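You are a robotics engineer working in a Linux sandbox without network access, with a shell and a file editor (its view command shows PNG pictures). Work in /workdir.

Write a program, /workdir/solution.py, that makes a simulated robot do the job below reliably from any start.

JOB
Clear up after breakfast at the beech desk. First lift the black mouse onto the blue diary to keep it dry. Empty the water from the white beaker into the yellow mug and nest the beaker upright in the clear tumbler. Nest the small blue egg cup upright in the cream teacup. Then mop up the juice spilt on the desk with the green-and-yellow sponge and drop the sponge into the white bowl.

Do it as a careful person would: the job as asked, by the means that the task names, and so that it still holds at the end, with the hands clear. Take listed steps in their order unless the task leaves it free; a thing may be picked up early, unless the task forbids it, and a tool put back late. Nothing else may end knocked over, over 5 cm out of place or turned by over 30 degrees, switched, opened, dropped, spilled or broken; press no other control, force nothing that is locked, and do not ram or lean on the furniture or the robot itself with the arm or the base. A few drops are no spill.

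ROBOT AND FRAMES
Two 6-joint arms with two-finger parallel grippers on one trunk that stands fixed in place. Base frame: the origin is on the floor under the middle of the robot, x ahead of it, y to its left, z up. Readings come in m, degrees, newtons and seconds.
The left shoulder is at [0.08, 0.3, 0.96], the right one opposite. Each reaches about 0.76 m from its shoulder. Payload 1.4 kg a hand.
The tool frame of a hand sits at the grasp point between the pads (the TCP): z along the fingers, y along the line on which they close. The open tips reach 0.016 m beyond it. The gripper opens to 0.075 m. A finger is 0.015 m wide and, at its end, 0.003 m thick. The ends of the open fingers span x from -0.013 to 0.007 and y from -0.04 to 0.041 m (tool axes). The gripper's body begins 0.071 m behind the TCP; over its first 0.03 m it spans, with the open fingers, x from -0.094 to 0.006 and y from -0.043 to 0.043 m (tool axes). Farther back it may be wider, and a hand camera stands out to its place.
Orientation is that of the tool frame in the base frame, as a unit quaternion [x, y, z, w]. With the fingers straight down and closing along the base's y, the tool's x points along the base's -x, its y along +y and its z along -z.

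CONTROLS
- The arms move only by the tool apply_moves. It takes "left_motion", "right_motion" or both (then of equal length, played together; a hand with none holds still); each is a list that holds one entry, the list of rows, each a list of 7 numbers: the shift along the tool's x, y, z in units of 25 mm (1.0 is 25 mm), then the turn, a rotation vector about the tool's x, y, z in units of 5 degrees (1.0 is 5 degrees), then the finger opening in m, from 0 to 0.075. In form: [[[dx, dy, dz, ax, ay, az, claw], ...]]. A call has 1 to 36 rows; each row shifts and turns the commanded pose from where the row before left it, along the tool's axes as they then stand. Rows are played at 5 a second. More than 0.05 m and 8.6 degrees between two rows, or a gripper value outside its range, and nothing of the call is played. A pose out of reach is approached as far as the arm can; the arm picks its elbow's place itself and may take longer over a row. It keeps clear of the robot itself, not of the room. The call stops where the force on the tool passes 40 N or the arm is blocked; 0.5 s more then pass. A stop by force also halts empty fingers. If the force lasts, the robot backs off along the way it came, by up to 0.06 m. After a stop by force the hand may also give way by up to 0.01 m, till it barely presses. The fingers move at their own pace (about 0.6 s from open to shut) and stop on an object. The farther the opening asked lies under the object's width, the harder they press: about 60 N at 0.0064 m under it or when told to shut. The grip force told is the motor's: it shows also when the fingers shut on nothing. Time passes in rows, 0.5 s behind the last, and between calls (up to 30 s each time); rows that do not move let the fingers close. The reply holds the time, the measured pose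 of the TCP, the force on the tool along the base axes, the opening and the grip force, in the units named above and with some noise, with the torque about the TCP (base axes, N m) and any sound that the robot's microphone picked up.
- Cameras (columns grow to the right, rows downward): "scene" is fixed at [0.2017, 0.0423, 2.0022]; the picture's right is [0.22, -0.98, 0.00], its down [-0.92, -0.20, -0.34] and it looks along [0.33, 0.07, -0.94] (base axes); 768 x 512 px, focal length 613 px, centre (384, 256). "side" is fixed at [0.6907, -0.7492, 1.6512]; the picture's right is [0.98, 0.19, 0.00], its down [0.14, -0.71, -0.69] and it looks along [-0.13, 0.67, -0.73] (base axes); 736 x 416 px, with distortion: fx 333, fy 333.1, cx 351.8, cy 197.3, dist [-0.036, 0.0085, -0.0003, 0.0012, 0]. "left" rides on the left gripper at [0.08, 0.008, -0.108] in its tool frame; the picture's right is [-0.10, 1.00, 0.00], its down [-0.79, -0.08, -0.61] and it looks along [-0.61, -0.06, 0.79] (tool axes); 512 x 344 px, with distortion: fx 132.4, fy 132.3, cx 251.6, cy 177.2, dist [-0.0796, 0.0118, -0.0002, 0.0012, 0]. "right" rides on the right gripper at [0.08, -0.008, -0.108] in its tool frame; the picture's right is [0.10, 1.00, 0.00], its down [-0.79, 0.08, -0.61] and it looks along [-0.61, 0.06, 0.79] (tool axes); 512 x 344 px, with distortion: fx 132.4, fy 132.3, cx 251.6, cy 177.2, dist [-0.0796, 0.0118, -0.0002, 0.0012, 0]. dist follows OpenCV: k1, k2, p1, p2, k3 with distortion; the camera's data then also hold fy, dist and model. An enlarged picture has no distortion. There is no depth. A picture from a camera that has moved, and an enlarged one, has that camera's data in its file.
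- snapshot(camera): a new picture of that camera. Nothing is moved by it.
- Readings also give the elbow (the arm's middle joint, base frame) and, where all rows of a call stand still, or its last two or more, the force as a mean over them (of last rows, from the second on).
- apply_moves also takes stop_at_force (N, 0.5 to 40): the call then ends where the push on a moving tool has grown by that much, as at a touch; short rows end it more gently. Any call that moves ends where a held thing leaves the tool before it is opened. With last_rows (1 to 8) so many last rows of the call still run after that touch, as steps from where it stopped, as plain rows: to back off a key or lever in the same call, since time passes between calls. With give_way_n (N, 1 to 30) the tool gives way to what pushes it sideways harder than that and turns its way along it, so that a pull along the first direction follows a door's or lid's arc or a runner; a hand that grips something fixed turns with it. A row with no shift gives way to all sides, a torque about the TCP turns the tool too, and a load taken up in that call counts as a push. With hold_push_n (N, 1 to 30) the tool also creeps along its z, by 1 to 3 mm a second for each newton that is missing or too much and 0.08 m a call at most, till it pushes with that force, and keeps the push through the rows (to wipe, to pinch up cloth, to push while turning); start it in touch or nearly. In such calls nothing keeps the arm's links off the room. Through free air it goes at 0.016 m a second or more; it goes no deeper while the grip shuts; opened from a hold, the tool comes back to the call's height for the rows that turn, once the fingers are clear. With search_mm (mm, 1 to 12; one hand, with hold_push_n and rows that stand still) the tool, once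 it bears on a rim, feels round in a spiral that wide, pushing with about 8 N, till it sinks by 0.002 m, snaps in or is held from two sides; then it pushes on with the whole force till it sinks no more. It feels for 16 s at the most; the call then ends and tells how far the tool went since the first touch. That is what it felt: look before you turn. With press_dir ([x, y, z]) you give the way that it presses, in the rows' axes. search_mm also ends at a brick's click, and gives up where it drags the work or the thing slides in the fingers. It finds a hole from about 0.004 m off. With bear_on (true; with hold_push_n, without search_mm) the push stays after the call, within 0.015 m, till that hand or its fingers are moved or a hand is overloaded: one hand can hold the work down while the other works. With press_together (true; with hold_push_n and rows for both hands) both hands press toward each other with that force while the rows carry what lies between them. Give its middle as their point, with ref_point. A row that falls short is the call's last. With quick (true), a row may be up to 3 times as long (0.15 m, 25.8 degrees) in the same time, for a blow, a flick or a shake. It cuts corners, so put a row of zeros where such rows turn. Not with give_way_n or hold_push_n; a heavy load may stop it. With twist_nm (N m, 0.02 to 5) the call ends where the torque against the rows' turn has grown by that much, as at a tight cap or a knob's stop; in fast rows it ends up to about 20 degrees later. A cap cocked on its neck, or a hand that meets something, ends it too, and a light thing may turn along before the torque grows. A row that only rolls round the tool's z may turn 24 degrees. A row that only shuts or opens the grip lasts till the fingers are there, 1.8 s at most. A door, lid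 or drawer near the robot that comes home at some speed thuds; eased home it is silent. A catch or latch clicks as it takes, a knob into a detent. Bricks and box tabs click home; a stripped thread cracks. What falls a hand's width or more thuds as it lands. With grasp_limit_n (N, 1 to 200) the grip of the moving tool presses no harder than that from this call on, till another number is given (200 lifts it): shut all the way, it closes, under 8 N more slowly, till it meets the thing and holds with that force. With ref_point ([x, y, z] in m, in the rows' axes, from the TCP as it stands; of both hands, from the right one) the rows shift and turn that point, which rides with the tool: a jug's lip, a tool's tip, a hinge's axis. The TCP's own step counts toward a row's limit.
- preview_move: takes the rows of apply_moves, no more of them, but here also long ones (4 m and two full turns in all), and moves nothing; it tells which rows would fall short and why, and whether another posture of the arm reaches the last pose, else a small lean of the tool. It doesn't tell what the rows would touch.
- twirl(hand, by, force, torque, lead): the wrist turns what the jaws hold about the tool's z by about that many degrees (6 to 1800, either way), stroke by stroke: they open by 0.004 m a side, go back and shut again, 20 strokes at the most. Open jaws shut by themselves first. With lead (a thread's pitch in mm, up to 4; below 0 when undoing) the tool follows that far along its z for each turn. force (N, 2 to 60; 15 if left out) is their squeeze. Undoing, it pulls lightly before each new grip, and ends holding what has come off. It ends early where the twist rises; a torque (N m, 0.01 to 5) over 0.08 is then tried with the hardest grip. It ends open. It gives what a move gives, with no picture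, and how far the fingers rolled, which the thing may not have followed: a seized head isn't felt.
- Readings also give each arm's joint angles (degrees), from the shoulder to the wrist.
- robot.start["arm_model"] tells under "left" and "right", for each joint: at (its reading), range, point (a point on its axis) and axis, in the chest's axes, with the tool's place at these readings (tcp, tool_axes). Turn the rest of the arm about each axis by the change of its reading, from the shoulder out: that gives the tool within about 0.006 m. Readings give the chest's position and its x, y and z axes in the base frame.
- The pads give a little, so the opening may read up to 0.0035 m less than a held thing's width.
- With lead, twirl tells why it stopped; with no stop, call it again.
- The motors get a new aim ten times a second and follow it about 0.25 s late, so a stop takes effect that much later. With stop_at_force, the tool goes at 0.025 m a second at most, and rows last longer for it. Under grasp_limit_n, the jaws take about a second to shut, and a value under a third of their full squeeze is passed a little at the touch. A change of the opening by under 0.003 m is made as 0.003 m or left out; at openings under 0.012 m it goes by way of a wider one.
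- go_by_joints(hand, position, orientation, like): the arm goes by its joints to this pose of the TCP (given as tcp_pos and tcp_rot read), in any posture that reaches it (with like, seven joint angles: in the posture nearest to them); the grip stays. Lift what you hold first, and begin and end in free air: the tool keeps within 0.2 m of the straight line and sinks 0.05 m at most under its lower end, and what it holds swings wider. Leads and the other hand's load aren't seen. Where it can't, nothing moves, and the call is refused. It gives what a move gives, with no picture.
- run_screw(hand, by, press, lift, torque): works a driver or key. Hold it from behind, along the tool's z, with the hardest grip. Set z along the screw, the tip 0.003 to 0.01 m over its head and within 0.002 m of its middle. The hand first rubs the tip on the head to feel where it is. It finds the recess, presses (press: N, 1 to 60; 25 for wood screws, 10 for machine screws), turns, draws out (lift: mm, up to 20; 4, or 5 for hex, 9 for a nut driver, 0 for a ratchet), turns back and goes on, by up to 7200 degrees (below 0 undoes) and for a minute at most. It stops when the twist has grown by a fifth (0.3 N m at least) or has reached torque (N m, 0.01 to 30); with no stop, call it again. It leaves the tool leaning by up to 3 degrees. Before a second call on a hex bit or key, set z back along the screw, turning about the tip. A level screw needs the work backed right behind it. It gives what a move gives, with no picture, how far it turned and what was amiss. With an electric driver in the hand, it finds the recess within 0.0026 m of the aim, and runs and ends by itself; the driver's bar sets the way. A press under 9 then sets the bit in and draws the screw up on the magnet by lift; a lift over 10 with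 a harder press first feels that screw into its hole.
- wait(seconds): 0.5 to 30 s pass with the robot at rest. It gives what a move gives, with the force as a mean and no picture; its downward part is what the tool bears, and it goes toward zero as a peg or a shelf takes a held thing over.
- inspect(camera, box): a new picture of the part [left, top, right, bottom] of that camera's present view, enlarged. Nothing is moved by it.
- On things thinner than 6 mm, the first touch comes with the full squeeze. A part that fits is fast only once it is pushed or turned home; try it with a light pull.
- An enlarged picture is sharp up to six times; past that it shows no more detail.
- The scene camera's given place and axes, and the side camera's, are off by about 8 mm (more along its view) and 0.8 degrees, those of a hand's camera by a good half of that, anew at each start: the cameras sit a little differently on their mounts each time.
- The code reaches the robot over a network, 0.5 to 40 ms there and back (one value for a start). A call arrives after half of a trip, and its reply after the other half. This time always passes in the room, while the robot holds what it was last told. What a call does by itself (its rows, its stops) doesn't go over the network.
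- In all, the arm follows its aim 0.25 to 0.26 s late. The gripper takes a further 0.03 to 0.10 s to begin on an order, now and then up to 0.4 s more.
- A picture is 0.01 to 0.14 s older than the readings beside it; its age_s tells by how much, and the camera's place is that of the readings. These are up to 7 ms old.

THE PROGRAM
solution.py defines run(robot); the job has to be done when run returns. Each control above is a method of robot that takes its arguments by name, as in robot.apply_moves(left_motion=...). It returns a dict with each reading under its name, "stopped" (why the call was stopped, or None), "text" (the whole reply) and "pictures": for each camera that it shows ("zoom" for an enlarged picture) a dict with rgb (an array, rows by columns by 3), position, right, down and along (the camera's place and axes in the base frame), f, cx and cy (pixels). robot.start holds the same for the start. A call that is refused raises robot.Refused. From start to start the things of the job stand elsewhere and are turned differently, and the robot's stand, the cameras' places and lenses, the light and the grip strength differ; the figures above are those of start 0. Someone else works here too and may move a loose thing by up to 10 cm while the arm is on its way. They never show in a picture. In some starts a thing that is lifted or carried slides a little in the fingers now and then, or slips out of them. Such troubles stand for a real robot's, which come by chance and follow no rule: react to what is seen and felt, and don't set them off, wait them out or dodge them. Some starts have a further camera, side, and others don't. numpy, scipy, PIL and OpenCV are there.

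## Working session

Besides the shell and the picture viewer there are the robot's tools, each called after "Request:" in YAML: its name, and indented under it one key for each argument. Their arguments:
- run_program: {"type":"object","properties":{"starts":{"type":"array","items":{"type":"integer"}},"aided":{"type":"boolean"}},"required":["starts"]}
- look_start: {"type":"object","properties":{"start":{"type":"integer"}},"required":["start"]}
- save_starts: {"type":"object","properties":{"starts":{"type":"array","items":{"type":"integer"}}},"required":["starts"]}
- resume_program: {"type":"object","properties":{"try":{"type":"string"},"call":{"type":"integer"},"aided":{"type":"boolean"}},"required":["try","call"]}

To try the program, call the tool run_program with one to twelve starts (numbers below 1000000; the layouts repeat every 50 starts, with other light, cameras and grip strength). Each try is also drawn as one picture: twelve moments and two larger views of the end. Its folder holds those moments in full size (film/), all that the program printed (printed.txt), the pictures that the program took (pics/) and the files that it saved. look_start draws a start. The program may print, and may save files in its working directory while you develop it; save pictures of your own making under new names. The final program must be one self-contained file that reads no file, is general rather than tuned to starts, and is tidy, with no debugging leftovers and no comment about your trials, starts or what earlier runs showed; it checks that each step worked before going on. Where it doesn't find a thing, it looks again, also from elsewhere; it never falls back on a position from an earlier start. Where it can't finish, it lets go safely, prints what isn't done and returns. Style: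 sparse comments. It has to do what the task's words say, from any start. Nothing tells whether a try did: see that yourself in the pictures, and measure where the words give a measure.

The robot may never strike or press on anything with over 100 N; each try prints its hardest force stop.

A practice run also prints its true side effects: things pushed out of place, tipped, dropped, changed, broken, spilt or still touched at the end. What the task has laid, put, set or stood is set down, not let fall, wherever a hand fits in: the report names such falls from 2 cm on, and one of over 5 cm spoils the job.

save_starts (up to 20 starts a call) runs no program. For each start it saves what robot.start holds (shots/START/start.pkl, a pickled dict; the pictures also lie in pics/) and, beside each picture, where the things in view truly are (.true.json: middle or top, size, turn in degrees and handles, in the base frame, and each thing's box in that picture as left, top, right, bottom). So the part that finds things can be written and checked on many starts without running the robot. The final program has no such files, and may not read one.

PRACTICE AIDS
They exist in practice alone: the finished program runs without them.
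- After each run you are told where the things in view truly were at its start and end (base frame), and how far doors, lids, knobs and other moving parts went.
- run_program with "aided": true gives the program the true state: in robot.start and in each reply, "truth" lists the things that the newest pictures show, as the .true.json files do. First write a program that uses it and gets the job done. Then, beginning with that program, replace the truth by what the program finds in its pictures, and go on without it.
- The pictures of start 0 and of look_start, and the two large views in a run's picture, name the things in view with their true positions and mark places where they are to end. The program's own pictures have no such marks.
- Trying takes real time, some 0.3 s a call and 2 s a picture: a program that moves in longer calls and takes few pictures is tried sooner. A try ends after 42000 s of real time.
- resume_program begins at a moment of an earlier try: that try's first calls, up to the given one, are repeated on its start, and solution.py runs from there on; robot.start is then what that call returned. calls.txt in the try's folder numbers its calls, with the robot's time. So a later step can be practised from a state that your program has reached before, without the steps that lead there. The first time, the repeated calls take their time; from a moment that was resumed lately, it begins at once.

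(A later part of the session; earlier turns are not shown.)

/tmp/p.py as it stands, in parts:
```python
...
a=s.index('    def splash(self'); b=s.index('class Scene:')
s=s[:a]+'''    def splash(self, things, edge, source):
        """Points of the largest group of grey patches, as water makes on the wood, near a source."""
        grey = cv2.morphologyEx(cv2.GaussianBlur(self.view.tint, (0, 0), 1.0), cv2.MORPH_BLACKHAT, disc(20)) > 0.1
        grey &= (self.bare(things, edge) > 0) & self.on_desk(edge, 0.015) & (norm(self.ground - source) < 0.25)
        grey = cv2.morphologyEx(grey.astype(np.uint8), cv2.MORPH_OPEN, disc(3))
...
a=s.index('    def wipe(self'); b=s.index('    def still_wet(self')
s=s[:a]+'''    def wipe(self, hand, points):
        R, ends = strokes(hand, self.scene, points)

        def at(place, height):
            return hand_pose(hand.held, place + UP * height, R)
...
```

```bash
cd /workdir && cat src/f_hand.py src/g_plan.py
```

```text
# ---------------------------------------------------------------- moving a hand

PLAY = np.array([0.24, 0.72, 0.38, 0.3, 0.28, 0.22])
STRETCH_RATE = 0.5
WIDE_BOX, FINGER_BOX = [60, 0, 450, 262], [165, 130, 345, 250]


class Offsets:
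    """Kalman filter of how far the hands truly lie from their readings, in the overhead picture's frame.

    The state holds that frame's own shift, turn and stretch, and for each arm the joints' offsets,
    their sag, the tool's offset and a rest that holds only near the last look.
    """

    FRAME = [0.015, 0.015, 0.001, 0.012, 0.003, 0.003, 0.002]
    JOINTS = [0.5, 1.4, 1.6, 2.0, 1.2, 1.4]
    SAG = [1.5, 1.5, 0.4]
    TOOL = [0.0015] * 3 + [0.006] * 3
    REST = [0.002] * 3 + [0.01] * 3

    def __init__(self):
        spreads = np.array(self.FRAME + 2 * (self.JOINTS + self.SAG + self.TOOL + self.REST))
        self.mean, self.cov = 0 * spreads, np.diag(spreads ** 2)
        self.last = {}

    def block(self, hand):
        first = 7 if hand.name == "left" else 28
        return np.r_[:7, first:first + 21]

    def features(self, hand, q):
        p, R, places, axes = hand.chain.forward(q)
        joints = np.radians(np.concatenate([np.cross(axes, p[..., None, :] - places), axes], -1)).swapaxes(-1, -2)
        H = np.zeros(joints.shape[:-1] + (28,))
        x, y = p[..., 0] - 0.6, p[..., 1]
        H[..., :3, :3] = np.eye(3)
        H[..., 0, 3], H[..., 1, 3], H[..., 5, 3] = -y, x, 1
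        H[..., 0, 4], H[..., 1, 5], H[..., 0, 6], H[..., 1, 6] = x, y, y, x
        H[..., 7:13] = joints
        load = np.stack([norm((places[..., 4, :] - hand.chain.base)[..., :2]) - 0.45] * 2 + [norm(R[..., :2, 2]) - 0.6], -1)
        H[..., 13:16] = joints[..., 1:4] * load[..., None, :]
        H[..., :3, 16:19] = H[..., 3:, 19:22] = R
        H[..., 22:] = np.eye(6)
        return H

    def at(self, hand, q):
        return self.features(hand, q) @ self.mean[self.block(hand)]

    def fade(self, hand, q):
        """Forgets the rest as the arm goes elsewhere. Returns the covariance of the offset there."""
        block = self.block(hand)
        keep, rest = 0.8 * np.exp(-norm(q - self.last.get(hand.name, q)) / 25), block[-6:]
        self.last[hand.name] = q
        self.mean[rest] *= keep
        self.cov[rest] *= keep
        self.cov[:, rest] *= keep
        self.cov[rest, rest] += (1 - keep ** 2) * np.square(self.REST)
        H = self.features(hand, q)
        return H @ self.cov[np.ix_(block, block)] @ H.T

    def learn(self, hand, q, change, left):
        block, H = self.block(hand), self.features(hand, q)
        before = H @ self.cov[np.ix_(block, block)] @ H.T
        gain = self.cov[:, block] @ H.T @ np.linalg.inv(before)
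        self.mean += gain @ change
        self.cov += gain @ (left - before) @ gain.T


def between(a, b, t):
    """Poses on the straight way from a to b."""
    t = np.asarray(t)[..., None]
    return a[0] + t * (b[0] - a[0]), a[1] @ turn(t * turn_of(a[1].T @ b[1]))


def way_length(a, b):
    """Length of the way between two poses, a turn counted by the arc of the hand's edge."""
    return float(max(norm(b[0] - a[0]), 0.3 * norm(turn_of(a[1].T @ b[1]))))


def surface_points(name):
    if name in PROFILES:
        profile = [point for part in PROFILES[name] for point in part]
        radii, heights = np.array(sorted(profile, key=lambda point: point[1])).T
        z = np.linspace(0, heights.max(), 7)
        return lathe(zip(np.interp(z, heights, radii), z), 12)
    piece = PIECES[name][0]
    return piece[np.linspace(0, len(piece) - 1, 67).astype(int)]


class Hand:
    """One arm. Its poses are true ones, as far as the looks have shown, not the motors' readings.

    aim holds the commanded joints, rest where friction leaves them, and bias what the readings show beyond that.
    """

    def __init__(self, robot, name, offsets):
        self.robot, self.name, self.offsets = robot, name, offsets
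        self.side = 1 if name == "left" else -1
        self.chain = Chain(robot.start, name)
        self.reading = robot.start
        self.opening = min(self.width, OPEN)
        self.mount = self.held = self.held_width = None
        self.restart()

    def restart(self):
        self.aim = self.rest = self.q
        self.bias, self.gain = np.zeros(6), 1.0

    @property
    def width(self):
        return float(self.reading[self.name + "_width"])

    @property
    def read(self):
        return np.array(self.reading[self.name + "_tcp_pos"]), Rotation.from_quat(self.reading[self.name + "_tcp_rot"]).as_matrix()

    @property
    def q(self):
        return self.chain.inverse(*self.read)[0]

    @property
    def pose(self):
        (p, R), offset = self.read, self.offsets.at(self, self.q)
        return p + offset[:3], turn(offset[3:]) @ R

    def carried(self, pose=None):
        p, R = pose or self.pose
        return self.held.moved(p + R @ self.held.p, R @ self.held.R)

    def carried_at(self, pose):
        thing = self.carried(pose)
        return thing.p, thing.R

    def outward(self, p):
        return bearing(p - self.chain.base)

    def joints(self, p, R, bias=0.0):
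        """Joints that bring the hand to true poses, and the degrees they have to spare."""
        shape = np.broadcast_shapes(p.shape[:-1], R.shape[:-2])
        p, R = np.broadcast_to(p, shape + (3,)).reshape(-1, 3), np.broadcast_to(R, shape + (3, 3)).reshape(-1, 3, 3).copy()
        q, spare = self.chain.inverse(p, R)
        near = spare > -12
        for _ in range(2 if near.any() else 0):
            offset = self.offsets.at(self, q[near]) + bias
            q[near], spare[near] = self.chain.inverse(p[near] - offset[:, :3], turn(-offset[:, 3:]) @ R[near])
        return q.reshape(shape + (6,)), spare.reshape(shape)

    def room(self, scene, p, R, width, held=None, touch=(), hollow=()):
        """For each pose, how far the fingers, the rest of the hand and its load keep from everything.

        The fingers may touch what is named in touch.
        """
        balls, fingers = hand_points(width, self.side)
        points = p[:, None] + balls[:, :3] @ R.swapaxes(1, 2)
        ends = np.minimum(scene.gaps(points[:, :fingers], touch, hollow), 2 * scene.desk_gaps(points[:, :fingers]))
        body = np.minimum(scene.gaps(points[:, fingers:], (), hollow), scene.desk_gaps(points[:, fingers:]))
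        rooms = [(ends - balls[:fingers, 3]).min(1), (body - balls[fingers:, 3]).min(1), np.ones(len(p))]
        if held:
            load = p[:, None] + (surface_points(held.name) @ held.R.T + held.p) @ R.swapaxes(1, 2)
            rooms[2] = np.minimum(scene.gaps(load, touch, hollow), scene.desk_gaps(load)).min(1)
        return np.array(rooms)

    def strain(self, scene, p, R, width, held=None, touch=(), hollow=(), wanted=(0.012, 0.025, 0.012)):
        """The cost of poses: it grows as room or reach gets scarce, and is huge where there is none."""
        shape = np.broadcast_shapes(p.shape[:-1], R.shape[:-2])
        p, R = np.broadcast_to(p, shape + (3,)).reshape(-1, 3), np.broadcast_to(R, shape + (3, 3)).reshape(-1, 3, 3)
        spare = self.joints(p, R)[1]
        cost = np.where(spare < 0, NO * (1 - spare), 4 * ramp(spare, 7, 0) ** 2)
        ok = spare >= 0
        if ok.any():
            rooms = self.room(scene, p[ok], R[ok], width, held, touch, hollow)
            lack = np.maximum(1 - rooms / np.array(wanted)[:, None], 0)
            cost[ok] += np.sum(np.where(lack > 1, NO * lack, 8 * lack ** 3), 0)
        return cost.reshape(shape)

    def play(self, aims, **options):
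        """Commands these joints, one row for each."""
        places, axes = self.chain.forward(np.array([self.aim, *aims]))[:2]
        rows = []
        for a, b in zip(zip(places, axes), zip(places[1:], axes[1:])):
            rotation = turn_of(a[1].T @ b[1])
            count = int(max(norm(b[0] - a[0]) / 0.049, np.degrees(norm(rotation)) / 8.5)) + 1
            for R in between(a, b, np.arange(count) / count)[1]:
                rows.append([*((b[0] - a[0]) @ R / 0.025 / count), *(np.degrees(rotation) / 5 / count), self.opening])
        for first in range(0, len(rows), 36):
            motion = {self.name + "_motion": [np.array(rows[first:first + 36]).tolist()]}
            self.reading = self.robot.apply_moves(**motion, **options)
            if self.reading["stopped"] or "out of reach" in self.reading["text"]:
                self.restart()
                if "left the tool" in (self.reading["stopped"] or ""):
                    self.held = None
                raise Trouble("the %s hand was stopped: %s" % (self.name, self.reading["stopped"] or "out of reach"))
        for self.aim in aims:
            self.rest = np.clip(self.rest, self.aim - PLAY, self.aim + PLAY)
        if self.held and self.width < 0.55 * self.held_width:
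            raise Trouble("the %s has slipped out" % self.held.name)

    def way(self, poses, speed):
        """Joints, one set for each row, along the poses. It starts and ends gently, and is slow near full stretch."""
        (p, R), offset = self.chain.forward(self.rest)[:2], self.offsets.at(self, self.rest) + self.bias
        poses = [(p + offset[:3], turn(offset[3:]) @ R), *poses]
        legs = [between(a, b, np.arange(1, 21) / 20) for a, b in zip(poses, poses[1:])]
        q = self.joints(*(np.concatenate(part) for part in zip(*legs)), self.bias)[0]
        q = np.r_[[self.rest], np.clip(q, self.chain.low + PLAY, self.chain.high - PLAY)]
        seconds = np.repeat([way_length(a, b) / 20 / speed for a, b in zip(poses, poses[1:])], 20)
        stretch = 1 / np.sin(np.radians(q[:, 2] / 2))
        clock = np.r_[0, np.cumsum(np.maximum(seconds, np.abs(np.diff(stretch)) / STRETCH_RATE) + 1e-6)] / 0.2
        ease = min(clock[-1], 3)
        count = max(int(np.ceil(clock[-1] + ease)), 3)
        pace = np.minimum(np.minimum(np.arange(1, count + 1), np.arange(count, 0, -1)), ease + 1)
        return np.stack([np.interp(np.cumsum(pace) / pace.sum() * clock[-1], clock, joint) for joint in q.T], 1)

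    def move(self, *poses, speed=0.15, pressing=False):
        """Goes through the poses, with the joints' play taken up ahead."""
        lead, before, aims = self.aim - self.rest, self.rest, []
        for q in self.way(poses, speed):
            lead = np.clip(lead + np.clip(8 * (q - before), -PLAY, PLAY), -PLAY, PLAY)
            aims.append(q + lead)
            before = q
        self.play(aims)
        if not pressing:
            (p, R), (read_p, read_R) = self.chain.forward(self.rest)[:2], self.read
            news = np.r_[read_p - p, turn_of(read_R @ R.T)] - self.bias
            self.bias = self.bias + news * (0.8 if norm(news[:3]) > 0.009 else self.gain)
            self.gain = max(self.gain / (1 + self.gain), 0.35)

    def rise(self, height, speed=0.1):
        p, R = self.pose
        self.move((p + UP * height, R), speed=speed)

    def grip(self, opening, **options):
        """Moves the fingers, with the joints eased so that the hand does not creep meanwhile."""
        self.play([(self.aim + self.rest) / 2, self.rest])
        self.opening, self.gain = float(np.clip(opening, 0, OPEN)), 0.6
        self.play([self.rest] * 2, **options)

    def lowest(self, R, held):
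        """How far the hand and its load reach below the TCP."""
        balls = hand_points(OPEN, self.side)[0]
        points = np.r_[balls[:, :3], surface_points(held.name) @ held.R.T + held.p] if held else balls[:, :3]
        return float(np.max(-points @ R[2]))

    def route(self, scene, start, goal, width, held=None, margin=0.02):
        """The cheapest of several ways over the things between two poses, and its cost."""
        best = None
        over_all = DESK + 0.115 + max(self.lowest(start[1], held), self.lowest(goal[1], held))
        for height in (0, *(DESK + np.arange(0.08, 0.27, 0.02))):
            for back in (0, 0.04, 0.09):
                if 0 < height < min(start[0][2], goal[0][2]):
                    continue
                corners = [(p + UP * max(height - p[2], 0) - back * level(self.outward(p)), R) for p, R in (start, goal)]
                poses = [start, *corners, goal]
                lengths = [way_length(a, b) for a, b in zip(poses, poses[1:])]
                cost = 8 * sum(lengths) + 25 * lengths[1] * ramp(over_all - min(p[2] for p, _ in corners), 0, 0.06)
                if best and cost > best[1]:
                    continue
                legs = [between(a, b, (np.arange(n) + 0.5) / n) for a, b, n in
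                        zip(poses, poses[1:], (int(length / 0.02) + 1 for length in lengths)) if way_length(a, b) > 1e-4]
                if legs:
                    p, R = (np.concatenate(part) for part in zip(*legs))
                    cost += 0.4 * self.strain(scene, p, R, width, held, wanted=(margin, margin + 0.01, margin)).sum()
                if not best or cost < best[1]:
                    best = poses[1:], cost
        return best

    def free_route(self, scene, goal, must=False):
        poses, cost = self.route(scene, self.pose, goal, self.width, self.held)
        if cost > NO and not must:
            raise Trouble("no free way for the %s hand" % self.name)
        return poses

    def travel(self, scene, goal, speed, must=False):
        self.move(*self.free_route(scene, goal, must), speed=speed)


# ---------------------------------------------------------------- planning

TIP_HEIGHT = {"mouse": 0.008, "beaker": 0.07, "egg cup": 0.037, "sponge": 0.01}
GRIP_FORCE = {"mouse": 30, "beaker": 45, "egg cup": 20, "sponge": 12}
GRIP_WIDTH = {"mouse": 0.064, "beaker": 0.063, "egg cup": 0.048, "sponge": 0.05}
FLOOR = {"diary": 0.02, "tumbler": 0.012, "teacup": 0.007, "bowl": 0.021, "spot": 0.0}
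DROPS = np.r_[0:0.0161:0.002, 0.019, 0.024, 0.03, 0.037]
HOVER = 0.055
PRESS, SLIP, AGAIN = 0.012, 0.88, 25
SHUT, PIVOT = 0.005, np.array([-0.022, 0.007, 0])
TILTS = np.array([0, 15, 30, 45, 60, 75, 90, 106.0])
LIP_SHORT = np.array([0.052, 0.032, 0.02, 0.016, 0.015, 0.014, 0.013, 0.012])
LIP_HIGH = np.array([0.035, 0.05, 0.045, 0.031, 0.022, 0.016, 0.013, 0.012])
RELIEF = 0.009 * ramp(TILTS, 55, 95)
LIPS = np.r_[-90:-29:7.5, 30:91:7.5]
SOLE = np.array([0.038, 0.013])


def grid(*axes):
    return [a.ravel() for a in np.meshgrid(*axes, indexing="ij")]


def tip_drop(R, width=OPEN):
    """How far the fingers reach below the TCP."""
    balls, fingers = hand_points(width, 1)
    return np.max(balls[:fingers, 3] - R[..., 2, :] @ balls[:fingers, :3].T, -1)


def in_hand(thing, p, R):
    axes = about(2, bearing(np.cross(R[:, 1], UP))) if thing.name in CUPS else thing.R
    return thing.moved(R.T @ (thing.p - p), R.T @ axes)


def hand_pose(held, p, R):
    """The tool's poses that put the held thing at these poses."""
    axes = R @ held.R.T
    return p - axes @ held.p, axes


def centred(hand, thing, p, R):
    """Shifts poses along the closing line till both open fingers keep as far from the thing, and tells how far."""
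    balls, fingers = hand_points(OPEN, hand.side)
< truncated lines 319-336 >
        p -= level(heading) * 0.007 * ramp(pitch, 20, 50)[:, None]
    elif thing.name not in CUPS:
        p, room = centred(hand, thing, p, R)
        cost += 5 * ramp(room, 0.005, 0.003) ** 2 + NO * (room < 0.003)
    cost += ((pitch - (55 if thing.name == "beaker" else 30)) / 20) ** 2
    for lift, weight in ((HOVER, 0.5), (0, 1), (HOVER / 2, 0.5)):
        ok = cost < NO
        cost[ok] += weight * hand.strain(scene, p[ok] + UP * lift, R[ok], OPEN, touch=[thing.name])
    best = {}
    for k in np.argsort(cost):
        if cost[k] < NO / 2:
            best.setdefault((pitch[k], bank[k]), (float(cost[k]), p[k], R[k]))
    return list(best.values())


def placing(hand, scene, held, host, near=None):
    """The easiest way to stand the held thing on or in its host: cost, and the tool's poses over it and there."""
    spot = host.p + UP * FLOOR[host.name]
    shifts = [0.0]
    if host.name == "diary":
        shifts = np.arange(-0.02, 0.051, 0.01)
    yaw, short, shift = grid(np.arange(0, 360, 6.0), DROPS if host.name in CUPS else [0.0], shifts)
    along = host.R[:, 0] * np.sign(host.R[:, 0] @ scene.edge[1])
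    spots = spot + along * shift[:, None]
    p, R = hand_pose(held, spots + UP * short[:, None], about(2, yaw))
    lift = host.top[2] + 0.02 - spot[2] - short
    cost = 6 * (short / 0.015) ** 2 + ((shift - 0.015 * (host.name == "diary")) / 0.04) ** 2
    cost += 0.5 * (wrap(np.degrees(np.arctan2(-R[:, 0, 1], R[:, 1, 1])) - hand.outward(spot)) / 60) ** 2
    if host.name == "diary":
        cost += 6 * np.sin(np.radians(yaw - host.yaw)) ** 2
    if near is not None:
        cost += 20 * norm(R[:, :, 1] - near[:, 1])
    width = GRIP_WIDTH[held.name]
    cost += 0.5 * hand.strain(scene, p + UP * lift[:, None], R, width, held)
    ok = cost < NO / 2
    if ok.any():
        cost[ok] += hand.strain(scene, p[ok], R[ok], min(width + 0.006, OPEN), hollow=[host.name], wanted=(0.004, 0.02, 1))
    k = np.argmin(cost)
    return float(cost[k]), (p[k] + UP * lift[k], R[k]), (p[k], R[k]), float(short[k])


def pour_poses(held, mug, toward, lip, extra):
    """The tool's poses as the beaker tips toward a heading over a point of its rim, which stays by the mug."""
    toward, lip = np.asarray(toward)[..., None], np.asarray(lip)[..., None]
    R = about(2, toward) @ about(1, TILTS) @ about(2, -lip)
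    spot = mug.top - level(toward) * LIP_SHORT[:, None] + UP * (LIP_HIGH + extra)[..., None]
    rim = level(lip) * held.radius + UP * held.height
    return hand_pose(held, spot - (R @ rim[..., None])[..., 0], R)


def pouring(hand, scene, held, mug):
    """The easiest way to empty the held beaker into the mug: cost, and the arguments for pour_poses."""
    toward, lip = grid(np.arange(0, 360, 10.0), LIPS)
    ok = hand.joints(*pour_poses(held, mug, toward, lip, 0))[1].min(1) > 0
    if not ok.any():
        return NO, None
    toward, lip, extras = toward[ok], lip[ok], np.array([0, 0.008, 0.016, 0.026, 0.04, 0.06])
    costs = np.array([hand.strain(scene, *pour_poses(held, mug, toward, lip, extra), GRIP_WIDTH["beaker"], held,
                                  wanted=(0.012, 0.018, 0.008)) + (extra / np.where(TILTS > 20, 0.025, 0.06)) ** 2
                      for extra in extras])
    total = costs.min(0).mean(1) + costs.min(0).max(1) + np.interp(np.abs(lip), [30, 45, 60, 70, 80, 90], [1, 0, 1, 3.5, 14, 35])
    k = np.argmin(total)
    return float(total[k]), (toward[k], lip[k], extras[costs[:, k].argmin(0)])


def best_grip(hand, scene, thing, later, to_beat=NO / 2):
    """The grip that is easiest together with what comes later: cost, place of the TCP, tool axes."""
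    best = to_beat, None, None
    others = scene.without(thing.name)
    for cost, p, R in grips(hand, scene, thing):
        if cost < best[0]:
            cost += later(hand, others, in_hand(thing, p, R))
            best = min(best, (cost, p, R), key=lambda grip: grip[0])
    return best


def free_spots(scene, thing, spots, yaws):
    """How far the thing would keep from the others and from the desk's edge at these places."""
    points = spots[:, None] + surface_points(thing.name) @ about(2, yaws).swapaxes(1, 2)
    return np.minimum(scene.gaps(points, [thing.name]).min(1), (spots - scene.edge[0]) @ scene.edge[1] - 0.035)


def presses(hand, scene, thing, opening):
    """Ways to set the fingertips on top of a thing: their costs, places of the TCP and tool axes."""
    pitch, skew = grid(np.arange(10, 71, 5.0), np.arange(-180, 180, 7.5))
    R = tool(thing.yaw + skew, pitch)
    toe = 0.015 * R[:, :, 2] + 0.003 * R[:, :, 0]
    p = thing.p - toe * [1, 1, 0] + UP * (thing.height + tip_drop(R))[:, None]
    sideways = opening / 2 * np.abs(np.cos(np.radians(skew)))
    cost = 2 * hand.strain(scene, p + UP * 0.03, R, opening, touch=[thing.name]) + ((pitch - 30) / 30) ** 2
    cost += 3 * ramp(sideways, 0.012, 0.02) ** 2 + NO * (sideways > 0.02)
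    return cost[cost < NO], p[cost < NO], R[cost < NO]


def crowding(scene, thing, spots, yaws):
    """The cost of pushing a thing past the others, along ways given step by step."""
    room = np.array([free_spots(scene, thing, *step) for step in zip(spots, yaws)])
    least = np.minimum.accumulate(room[1:])
    return 8 * np.maximum(1 - least / 0.025, 0) ** 2 + NO * (least < np.minimum(room[0], 0.012) - 0.002)


def prospect(hand, scene, thing, later):
    """The cost of taking a thing from a new place; where that is high, it is the lower the nearer and straighter it lies."""
    crosswise = wrap(hand.outward(thing.p) - thing.yaw, 180)
    again = AGAIN + (crosswise / 30) ** 2 + max(norm((thing.p - hand.chain.base)[:2]) - 0.55, 0) / 0.01
    return best_grip(hand, scene.adding(thing), thing, later, again)[0]


def dragging(hand, scene, thing, later, to_beat):
    """A way to turn and draw a soft thing, pressed with the fingertips, to where it is easier to take.

    Returns the cost, the opening and the tool's poses, the first of them clear of the thing.
    """
    others, outward = scene.without(thing.name), hand.outward(thing.p)
    crosswise = wrap(outward - thing.yaw, 180)
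    twist, near, aside = grid(np.arange(-75, 76, 15.0), [0, 0.02, 0.04, 0.07, 0.1], np.arange(-0.06, 0.061, 0.03))
    shift = level(outward + 90) * aside[:, None] - level(outward) * near[:, None]
    steps = np.linspace(0, 1, 9)
    cost = (twist / 60) ** 2 + norm(shift) / 0.05
    cost += crowding(scene, thing, thing.p + shift * steps[:, None, None], thing.yaw + twist * steps[:, None])[-1]
    guess = cost + (wrap(crosswise - twist, 180) / 30) ** 2 + norm((thing.p + shift - hand.chain.base)[:, :2]) / 0.02
    options = [(opening, *presses(hand, scene, thing, opening)) for opening in (0.056, 0.03)]

    best = to_beat, None, None
    for k in np.argsort(guess)[:90]:
        turns, then = about(2, twist[k] * steps), None
        for opening, start, p, R in options:
            total = cost[k] + start + (opening < 0.04) * (1 + (twist[k] / 20) ** 2)
            worth = total < best[0]
            if not worth.any():
                continue
            places = thing.p + shift[k] * steps[:, None] + np.einsum("sij,nj->nsi", turns, p[worth] - thing.p)
            axes = turns @ R[worth][:, None]
            total = total[worth] + hand.strain(others, places - UP * 0.006, axes, opening, wanted=(0.016, 0.035, 1)).max(1)
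            i = np.argmin(total)
            if total[i] < best[0] and then is None:
                there = thing.moved(thing.p + SLIP * shift[k], about(2, SLIP * twist[k]) @ thing.R)
                then = prospect(hand, scene, there, later)
            if then is not None and total[i] + then < best[0]:
                poses = [(places[i, 0] + UP * PRESS, axes[i, 0]), *zip(places[i] - UP * PRESS, axes[i])]
                best = total[i] + then, opening, poses
    return best


def fingers_beside(hand, mouse, angle, R):
    """Places of the TCP where shut fingers just touch the mouse at an angle of its outline, how far short of
    that point their tips stay, and the direction away from it."""
    half = PIECES[mouse.name][0].max(0) * [1, 1, 0]
    balls, fingers = hand_points(SHUT, hand.side)
    out, standoffs = mouse.R @ unit(half[[1, 0, 2]] * level(angle)), np.arange(0, 0.021, 0.002)
    p = mouse.p + mouse.R @ (half * level(angle)) + UP * (0.009 + tip_drop(R, SHUT))[:, None] - 0.014 * R[:, :, 2] * [1, 1, 0]
    tips = p[:, None] + balls[:fingers, :3] @ R.swapaxes(1, 2)
    clear = np.array([(gap(mouse, tips + out * standoff) - balls[:fingers, 3]).min(1) > 0 for standoff in standoffs])
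    short = np.where(clear.any(0), standoffs[clear.argmax(0)], 1.0)
    return p + out * short[:, None], short, out


def turning(hand, scene, thing, later, to_beat):
    """A way to turn the mouse, with shut fingers that push one end round. Returns what dragging returns."""
    outward, twists, best = hand.outward(thing.p), np.arange(0, 91, 10.0), (to_beat, None, None)
    for angle, sense in ((45.0, -1), (135.0, 1), (-45.0, 1), (-135.0, -1)):
        heading, pitch, roll = grid(np.arange(-45, 46, 7.5), np.arange(20, 71, 5.0), np.arange(-90, 91, 30))
        R = tool(outward + heading, pitch) @ about(2, roll)
        ease = ((pitch - 30) / 30) ** 2 + (roll / 90) ** 2 + 0.5 * (heading / 60) ** 2
        p, _, out = fingers_beside(hand, thing, angle, R)
        paths = (p + out * 0.009)[:, None]
        cost = ease + hand.strain(scene, paths + UP * [[0], [0.035]], R[:, None], SHUT, touch=[thing.name]).max(1)
        pivot = thing.p + thing.R @ (PIVOT * np.sign(level(angle)))
        stages = [thing.moved(pivot + T @ (thing.p - pivot), T @ thing.R) for T in about(2, sense * twists)]
        crowded = crowding(scene, thing, [stage.p[None] for stage in stages], [[stage.yaw] for stage in stages])[:, 0]
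        then, pushes_away = [], out @ level(outward) < 0
        for k, stage in enumerate(stages):
            paths, R, ease, cost = (part[cost < best[0]] for part in (paths, R, ease, cost))
            if not len(R):
                break
            p, short, out = fingers_beside(hand, stage, angle, R)
            paths = np.concatenate([paths, p[:, None]], 1)
            cost = np.maximum(cost, ease + (short / 0.01) ** 2 + hand.strain(scene.adding(stage), p, R, SHUT, touch=[thing.name]))
            then.append(prospect(hand, scene, stage, later))
            then[k] += 15 * (then[k] > AGAIN and pushes_away)
            if k > 1:
                # The fingers slide along it a little, so it turns less than they do.
                total = cost.min() + crowded[k - 1] + k / 6 + np.interp(k * np.array([0.75, 0.88, 1]), range(k + 1), then).mean()
                i = np.argmin(cost)
                if total < best[0]:
                    best = total, SHUT, [(place, R[i]) for place in (*paths[i], p[i] + out * 0.004)]
    return best


def taking(hand, scene, thing, later, may_nudge=True):
    """The easier of a grip and a nudge: the cost, then the grip's pose or else the nudge's opening and poses."""
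    cost, p, R = best_grip(hand, scene, thing, later)
    if may_nudge and cost > 7 and thing.name not in CUPS and norm((thing.p - hand.chain.base)[:2]) < 0.8:
        easier, opening, poses = (turning if thing.name == "mouse" else dragging)(hand, scene, thing, later, cost - 1)
        if poses:
            return easier, None, (opening, poses)
    return cost, (p, R), None


def parking_spot(hand, scene, held, toward, avoid):
    """A free spot on the desk, near one point and clear of others, where the hand can stand what it holds."""
    x, y = grid(np.arange(0.06, 0.2, 0.015), np.arange(-0.6, 0.6, 0.015))
    spots = scene.edge[0] + scene.edge[1] * x[:, None] + np.cross(UP, scene.edge[1]) * y[:, None]
    room = scene.gaps(spots + UP * 0.015) - held.radius
    if len(avoid):
        room = np.minimum(room, norm(spots[:, None] - avoid).min(1) - held.radius)
    costs = 30 * norm(spots - toward) + 10 * ramp(room, 0.06, 0.015) ** 2 + NO * (room < 0.015)
    costs += NO * (norm((spots - hand.chain.base)[:, :2]) > 0.64)
    best = NO / 2, None
    for k in np.argsort(costs)[:30]:
        if costs[k] < best[0]:
            spot = Thing("spot", spots[k])
            best = min(best, (costs[k] + placing(hand, scene, held, spot)[0], spot), key=lambda pair: pair[0])
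    return best[1]


def lane_strokes(flat, lanes, stops, cost):
    """Covers points lane by lane from one side: the cost, and each stroke's lane and its first and last stop."""
    runs = [(i, run[cost[i, run] <= 3]) for i in range(len(lanes))
            for run in np.split(np.arange(len(stops)), np.flatnonzero(cost[i] > 3))]
    left, total, found = np.ones(len(flat), bool), 0.0, []
    while left.any() and len(found) < 3:
        options, urge = [], np.exp((flat[left, 0].min() - flat[:, 0]) / 0.02)
        for i, run in runs:
            under = left & (np.abs(flat[:, 0] - lanes[i]) < SOLE[0]) & (len(run) > 0)
            if under.any():
                under &= (flat[:, 1] > stops[run[0]] - SOLE[1]) & (flat[:, 1] < stops[run[-1]] + SOLE[1])
            if under.any():
                ends = np.sort([flat[under, 1].min() + SOLE[1] / 2, flat[under, 1].max() - SOLE[1] / 2])
                ends = np.clip(np.round((ends - stops[0]) / (stops[1] - stops[0])).astype(int), run[0], run[-1])
                effort = cost[i, ends[0]:ends[1] + 1].max() / 3 + ((lanes[i] - flat[:, 0].mean()) / 0.03) ** 2
                options.append((effort - 60 * urge[under].sum() / urge[left].sum(), effort, under, (i, ends)))
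        if not options:
            break
        _, effort, under, stroke = min(options, key=lambda option: option[0])
        left, total = left & ~under, total + effort + 1.5
        found.append(stroke)
    return total + 60 * left.mean(), found


def strokes(hand, scene, wet):
    """Strokes across the held sponge's width that cover the wet points: its axes, and its places at their ends."""
    best = NO, None, []
    for yaw in np.arange(0, 360, 15.0):
        R = about(2, yaw)
        flat = (wet @ R)[:, :2]
        lanes, stops = (np.arange(low - 0.8 * half, high + half, 0.005) for low, high, half in zip(flat.min(0), flat.max(0), SOLE))
        places = np.stack(np.broadcast_arrays(lanes[:, None], stops, DESK), -1) @ R.T
        p, axes = hand_pose(hand.held, places, R)
        if hand.joints(p.mean((0, 1)), axes)[1] < 0:
            continue
        cost = hand.strain(scene, p + UP * 0.02, axes, hand.width, hand.held, wanted=(0.018, 0.025, 0.018))
        cost = np.maximum(cost, hand.strain(scene, p, axes, hand.width, wanted=(0.012, 0.025, 1)))
        cost += 3 * ramp((places - scene.edge[0]) @ scene.edge[1], 0.03, 0) ** 2
        total, found = lane_strokes(flat, lanes, stops, cost)
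        total += (wrap(bearing(np.cross(axes[:, 1], UP)) - hand.outward(wet.mean(0))) / 50) ** 2
        ends = [sorted(places[stroke], key=lambda end: end @ scene.edge[1]) for stroke in found]
        best = min(best, (total, R, ends), key=lambda plan: plan[0])
    return best[1:]
```

```bash
cd /workdir && python3 -c "
from PIL import Image
ims=[Image.open('runs/025_start62/look%03d.jpg'%i) for i in (31,32)]
print([i.size for i in ims])
import glob
ps=sorted(glob.glob('runs/025_start62/pics/*.png'))
print(len(ps)); print([p for p in ps if 'right' in p or 'zoom' in p][40:70])
W=sum(i.size[0] for i in ims); H=max(i.size[1] for i in ims)
o=Image.new('RGB',(W,H)); x=0
for i in ims: o.paste(i,(x,0)); x+=i.size[0]
o.save('view/a.png')
"; sed -n 100,112p runs/025_start62/calls.txt; cat lib/tail.py
```

```text
[(512, 346), (512, 346)]
152
['runs/025_start62/pics/106_zoom.png', 'runs/025_start62/pics/107_zoom.png', 'runs/025_start62/pics/108_zoom.png', 'runs/025_start62/pics/109_zoom.png', 'runs/025_start62/pics/110_zoom.png', 'runs/025_start62/pics/111_zoom.png', 'runs/025_start62/pics/112_zoom.png', 'runs/025_start62/pics/114_zoom.png', 'runs/025_start62/pics/116_zoom.png', 'runs/025_start62/pics/119_zoom.png', 'runs/025_start62/pics/121_zoom.png', 'runs/025_start62/pics/123_zoom.png', 'runs/025_start62/pics/128_zoom.png', 'runs/025_start62/pics/135_zoom.png', 'runs/025_start62/pics/136_zoom.png', 'runs/025_start62/pics/137_zoom.png', 'runs/025_start62/pics/138_zoom.png', 'runs/025_start62/pics/139_zoom.png', 'runs/025_start62/pics/140_zoom.png', 'runs/025_start62/pics/141_zoom.png', 'runs/025_start62/pics/143_zoom.png', 'runs/025_start62/pics/147_zoom.png', 'runs/025_start62/pics/151_zoom.png', 'runs/025_start62/pics/155_zoom.png', 'runs/025_start62/pics/159_zoom.png', 'runs/025_start62/pics/163_zoom.png',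 'runs/025_start62/pics/166_zoom.png', 'runs/025_start62/pics/167_zoom.png', 'runs/025_start62/pics/168_zoom.png', 'runs/025_start62/pics/169_zoom.png']
100 125.7 s apply_moves
101 125.7 s inspect
102 126.9 s apply_moves
103 127.0 s inspect
104 128.7 s apply_moves
105 128.7 s inspect
106 129.8 s apply_moves
107 132.5 s apply_moves
108 134.7 s apply_moves
109 134.7 s inspect
110 138.5 s apply_moves
111 139.4 s apply_moves
112 140.7 s apply_moves


# ===== dev harness =====
import pickle, time, traceback, sys, os
np.set_printoptions(precision=1,suppress=True,linewidth=200)
_L=open('log.txt','w'); _N=[0]; _T=[0.]
def log(*a): print('%6.1f'%_T[0],*a,file=_L,flush=True)
def hpb(R):
    h=np.degrees(np.arctan2(-R[0,1],R[1,1])); L=about(2,-h)@R@DOWN; return np.array([h,np.degrees(np.arctan2(-L[0,2],L[0,0])),np.degrees(np.arcsin(R[2,1]))])
def _draw(view,things):
    img=np.clip(view.rgb*1.3,0,255).astype(np.uint8)[...,::-1].copy(); img[view.hidden>.5,0]=np.minimum(img[view.hidden>.5,0].astype(int)+40,255)
    for t in things:
        P=tumbler_lines(view,t)[0] if t.name=='tumbler' else outline(view,t)[0]
        for u in view.project(P): cv2.circle(img,tuple(np.round(u*4).astype(int)),3,(255,0,255),-1,shift=2)
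    return img
_ag=agreement; _last=[]
def agreement(view,things,only=None):
    r=_ag(view,things,only)
    if only is None and view.size[0]<900: _last.append((_draw(view,things),r))
    return r
def _wrap(cls,name,before=None,after=None):
    f=getattr(cls,name)
    def g(self,*a,**k):
        st=before(self,*a,**k) if before else None
        try: r=f(self,*a,**k); return r
        finally:
            if after: after(self,st,*a,**k)
    setattr(cls,name,g)
def _lb(job,hand,focus=None,*a,**k): _last.clear(); return hand.pose,(job.scene.things[focus].p if focus in job.scene.things else None),hand.held
def _la(job,st,hand,focus=None,*a,**k):
    _N[0]+=1; (p0,R0),f0,h0=st; p,R=hand.pose
    if _last: cv2.imwrite('look%03d.jpg'%_N[0],np.minimum(_last[0][0],_last[-1][0])//2+np.maximum(_last[0][0],_last[-1][0])//2 if len(_last)>1 else _last[0][0])
    s='look%03d %s d%s r%s'%(_N[0],hand.name[0],(p-p0)*1000,np.degrees(turn_of(R@R0.T)))
    if f0 is not None and focus in job.scene.things: s+=' f%s'%((job.scene.things[focus].p-f0)[:2]*1000)
    if h0 is not None and hand.held: 
        o=lambda h:h.p-h.R[:,2]*(h.p@h.R[:,2]); s+=' held%s%s w%.1f'%(-(hand.held.R.T@hand.held.p)*1000,np.degrees(turn_of(hand.held.R@h0.R.T)),hand.width*1000)
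    log(s,' '.join('%s:%.2f/%d'%(n[:3],a,b) for _,r in _last for n,(a,b) in r.items() if b>15))
_wrap(Job,'look',_lb,_la)
def _ma(hand,st,*poses,**k):
    p,R=hand.pose; log('  move',hand.name[0],len(poses),poses[-1][0]*1000,hpb(poses[-1][1]),'err',(p-poses[-1][0])*1000,'%.1f'%np.degrees(norm(turn_of(R.T@poses[-1][1]))),'F',np.array(hand.reading[hand.name+'_contact_force']))
_wrap(Hand,'move',None,_ma)
_wrap(Hand,'grip',None,lambda h,st,o,*a,**k:log('  grip',h.name[0],'%.1f -> %.1f F %.1f'%(o*1000,h.width*1000,h.reading[h.name+'_gripper_force'])))
def _sa(job,st):
    _N[0]+=1; sc=job.scene
    if sc.view is None: return
    im=_draw(sc.view,list(sc.things.values()))
    if job.wet is not None:
        for u in sc.view.project(job.wet): im[int(round(u[1])),int(round(u[0]))]=(255,255,0)
    cv2.imwrite('survey%03d.jpg'%_N[0],im)
    log('survey%03d'%_N[0],list(sc.hosts),'wet',None if job.wet is None else len(job.wet),'missing',[n for n in NAMES if n not in sc.things],' '.join('%s(%.0f,%.0f%s)'%(n[:3],*t.p[:2]*1000,'' if n in CUPS else ',%.0f'%t.yaw) for n,t in sc.things.items()))
_wrap(Job,'survey',None,_sa)
for _n in ('nudge','grasp','put','pour','mop','set_aside','wipe'): _wrap(Job,_n,lambda j,h,*a,_n=_n,**k:log('==',_n,h.name,a[0] if a and isinstance(a[0],str) else getattr(a[0],'name','') if a else ''))
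_wrap(Job,'recover',lambda j:isinstance(sys.exc_info()[1],Trouble) or log('!! Error',traceback.format_exc()))
_ti=Trouble.__init__
def _tinit(self,*a): log('!! Trouble',*a); _ti(self,*a)
Trouble.__init__=_tinit
class Spy:
    def __init__(s,r): s.r=r; s.start=r.start; s.Refused=r.Refused; s.pics=[]; s.moves=[]; s.cost={}
    def __getattr__(s,n):
        f=getattr(s.r,n)
        def g(**k):
            t0=time.time(); r=f(**k); c=s.cost.setdefault(n+k.get('camera','')[:1],[0,0]); c[0]+=1; c[1]+=int(time.time()-t0+.5)
            if n not in('inspect','preview_move'): s.moves.append((n,k,{a:b for a,b in r.items() if a not in('pictures','truth')}))
            _T[0]=r.get('time',_T[0]) or _T[0]
            if n in('inspect','snapshot'): s.pics.append((_T[0],_N[0]+1,k,r['pictures'],r.get('truth')))
            for key in r:
                if 'sound' in key and r[key]: log('SOUND',r[key])
            return r
        return g
def film(job,tag,hand=None,half=0.13,cams=('side','scene')):
    "outside views of the hand"
    p=hand.pose[0] if hand is not None and not isinstance(hand,np.ndarray) else hand
    for c in cams:
        if c in job.robot.start['pictures']:
            v=View(job.robot.start['pictures'][c]); u=v.project(p); d=half*v.f/v.depth(p)
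            box=np.clip(np.r_[u-d,u+d],0,np.r_[v.size,v.size]-1)
            try: cv2.imwrite('film_%s_%s.jpg'%(tag,c),job.zoom(c,box)['rgb'][...,::-1])
            except Exception as e: log('film',e)
EXTRA
def run(robot):
    spy=Spy(robot); t0=time.time()
    try: main(Job(spy))
    except Exception: log(traceback.format_exc()); print(traceback.format_exc()[-600:])
    finally: pickle.dump([p for p in spy.pics if p[2]['camera']!='side'],open('pics.pkl','wb')); pickle.dump((spy.moves,{a:b for a,b in robot.start.items() if a!='pictures'}),open('moves.pkl','wb')); log(spy.cost); print('sim %.0f real %.0f'%(_T[0],time.time()-t0))
```

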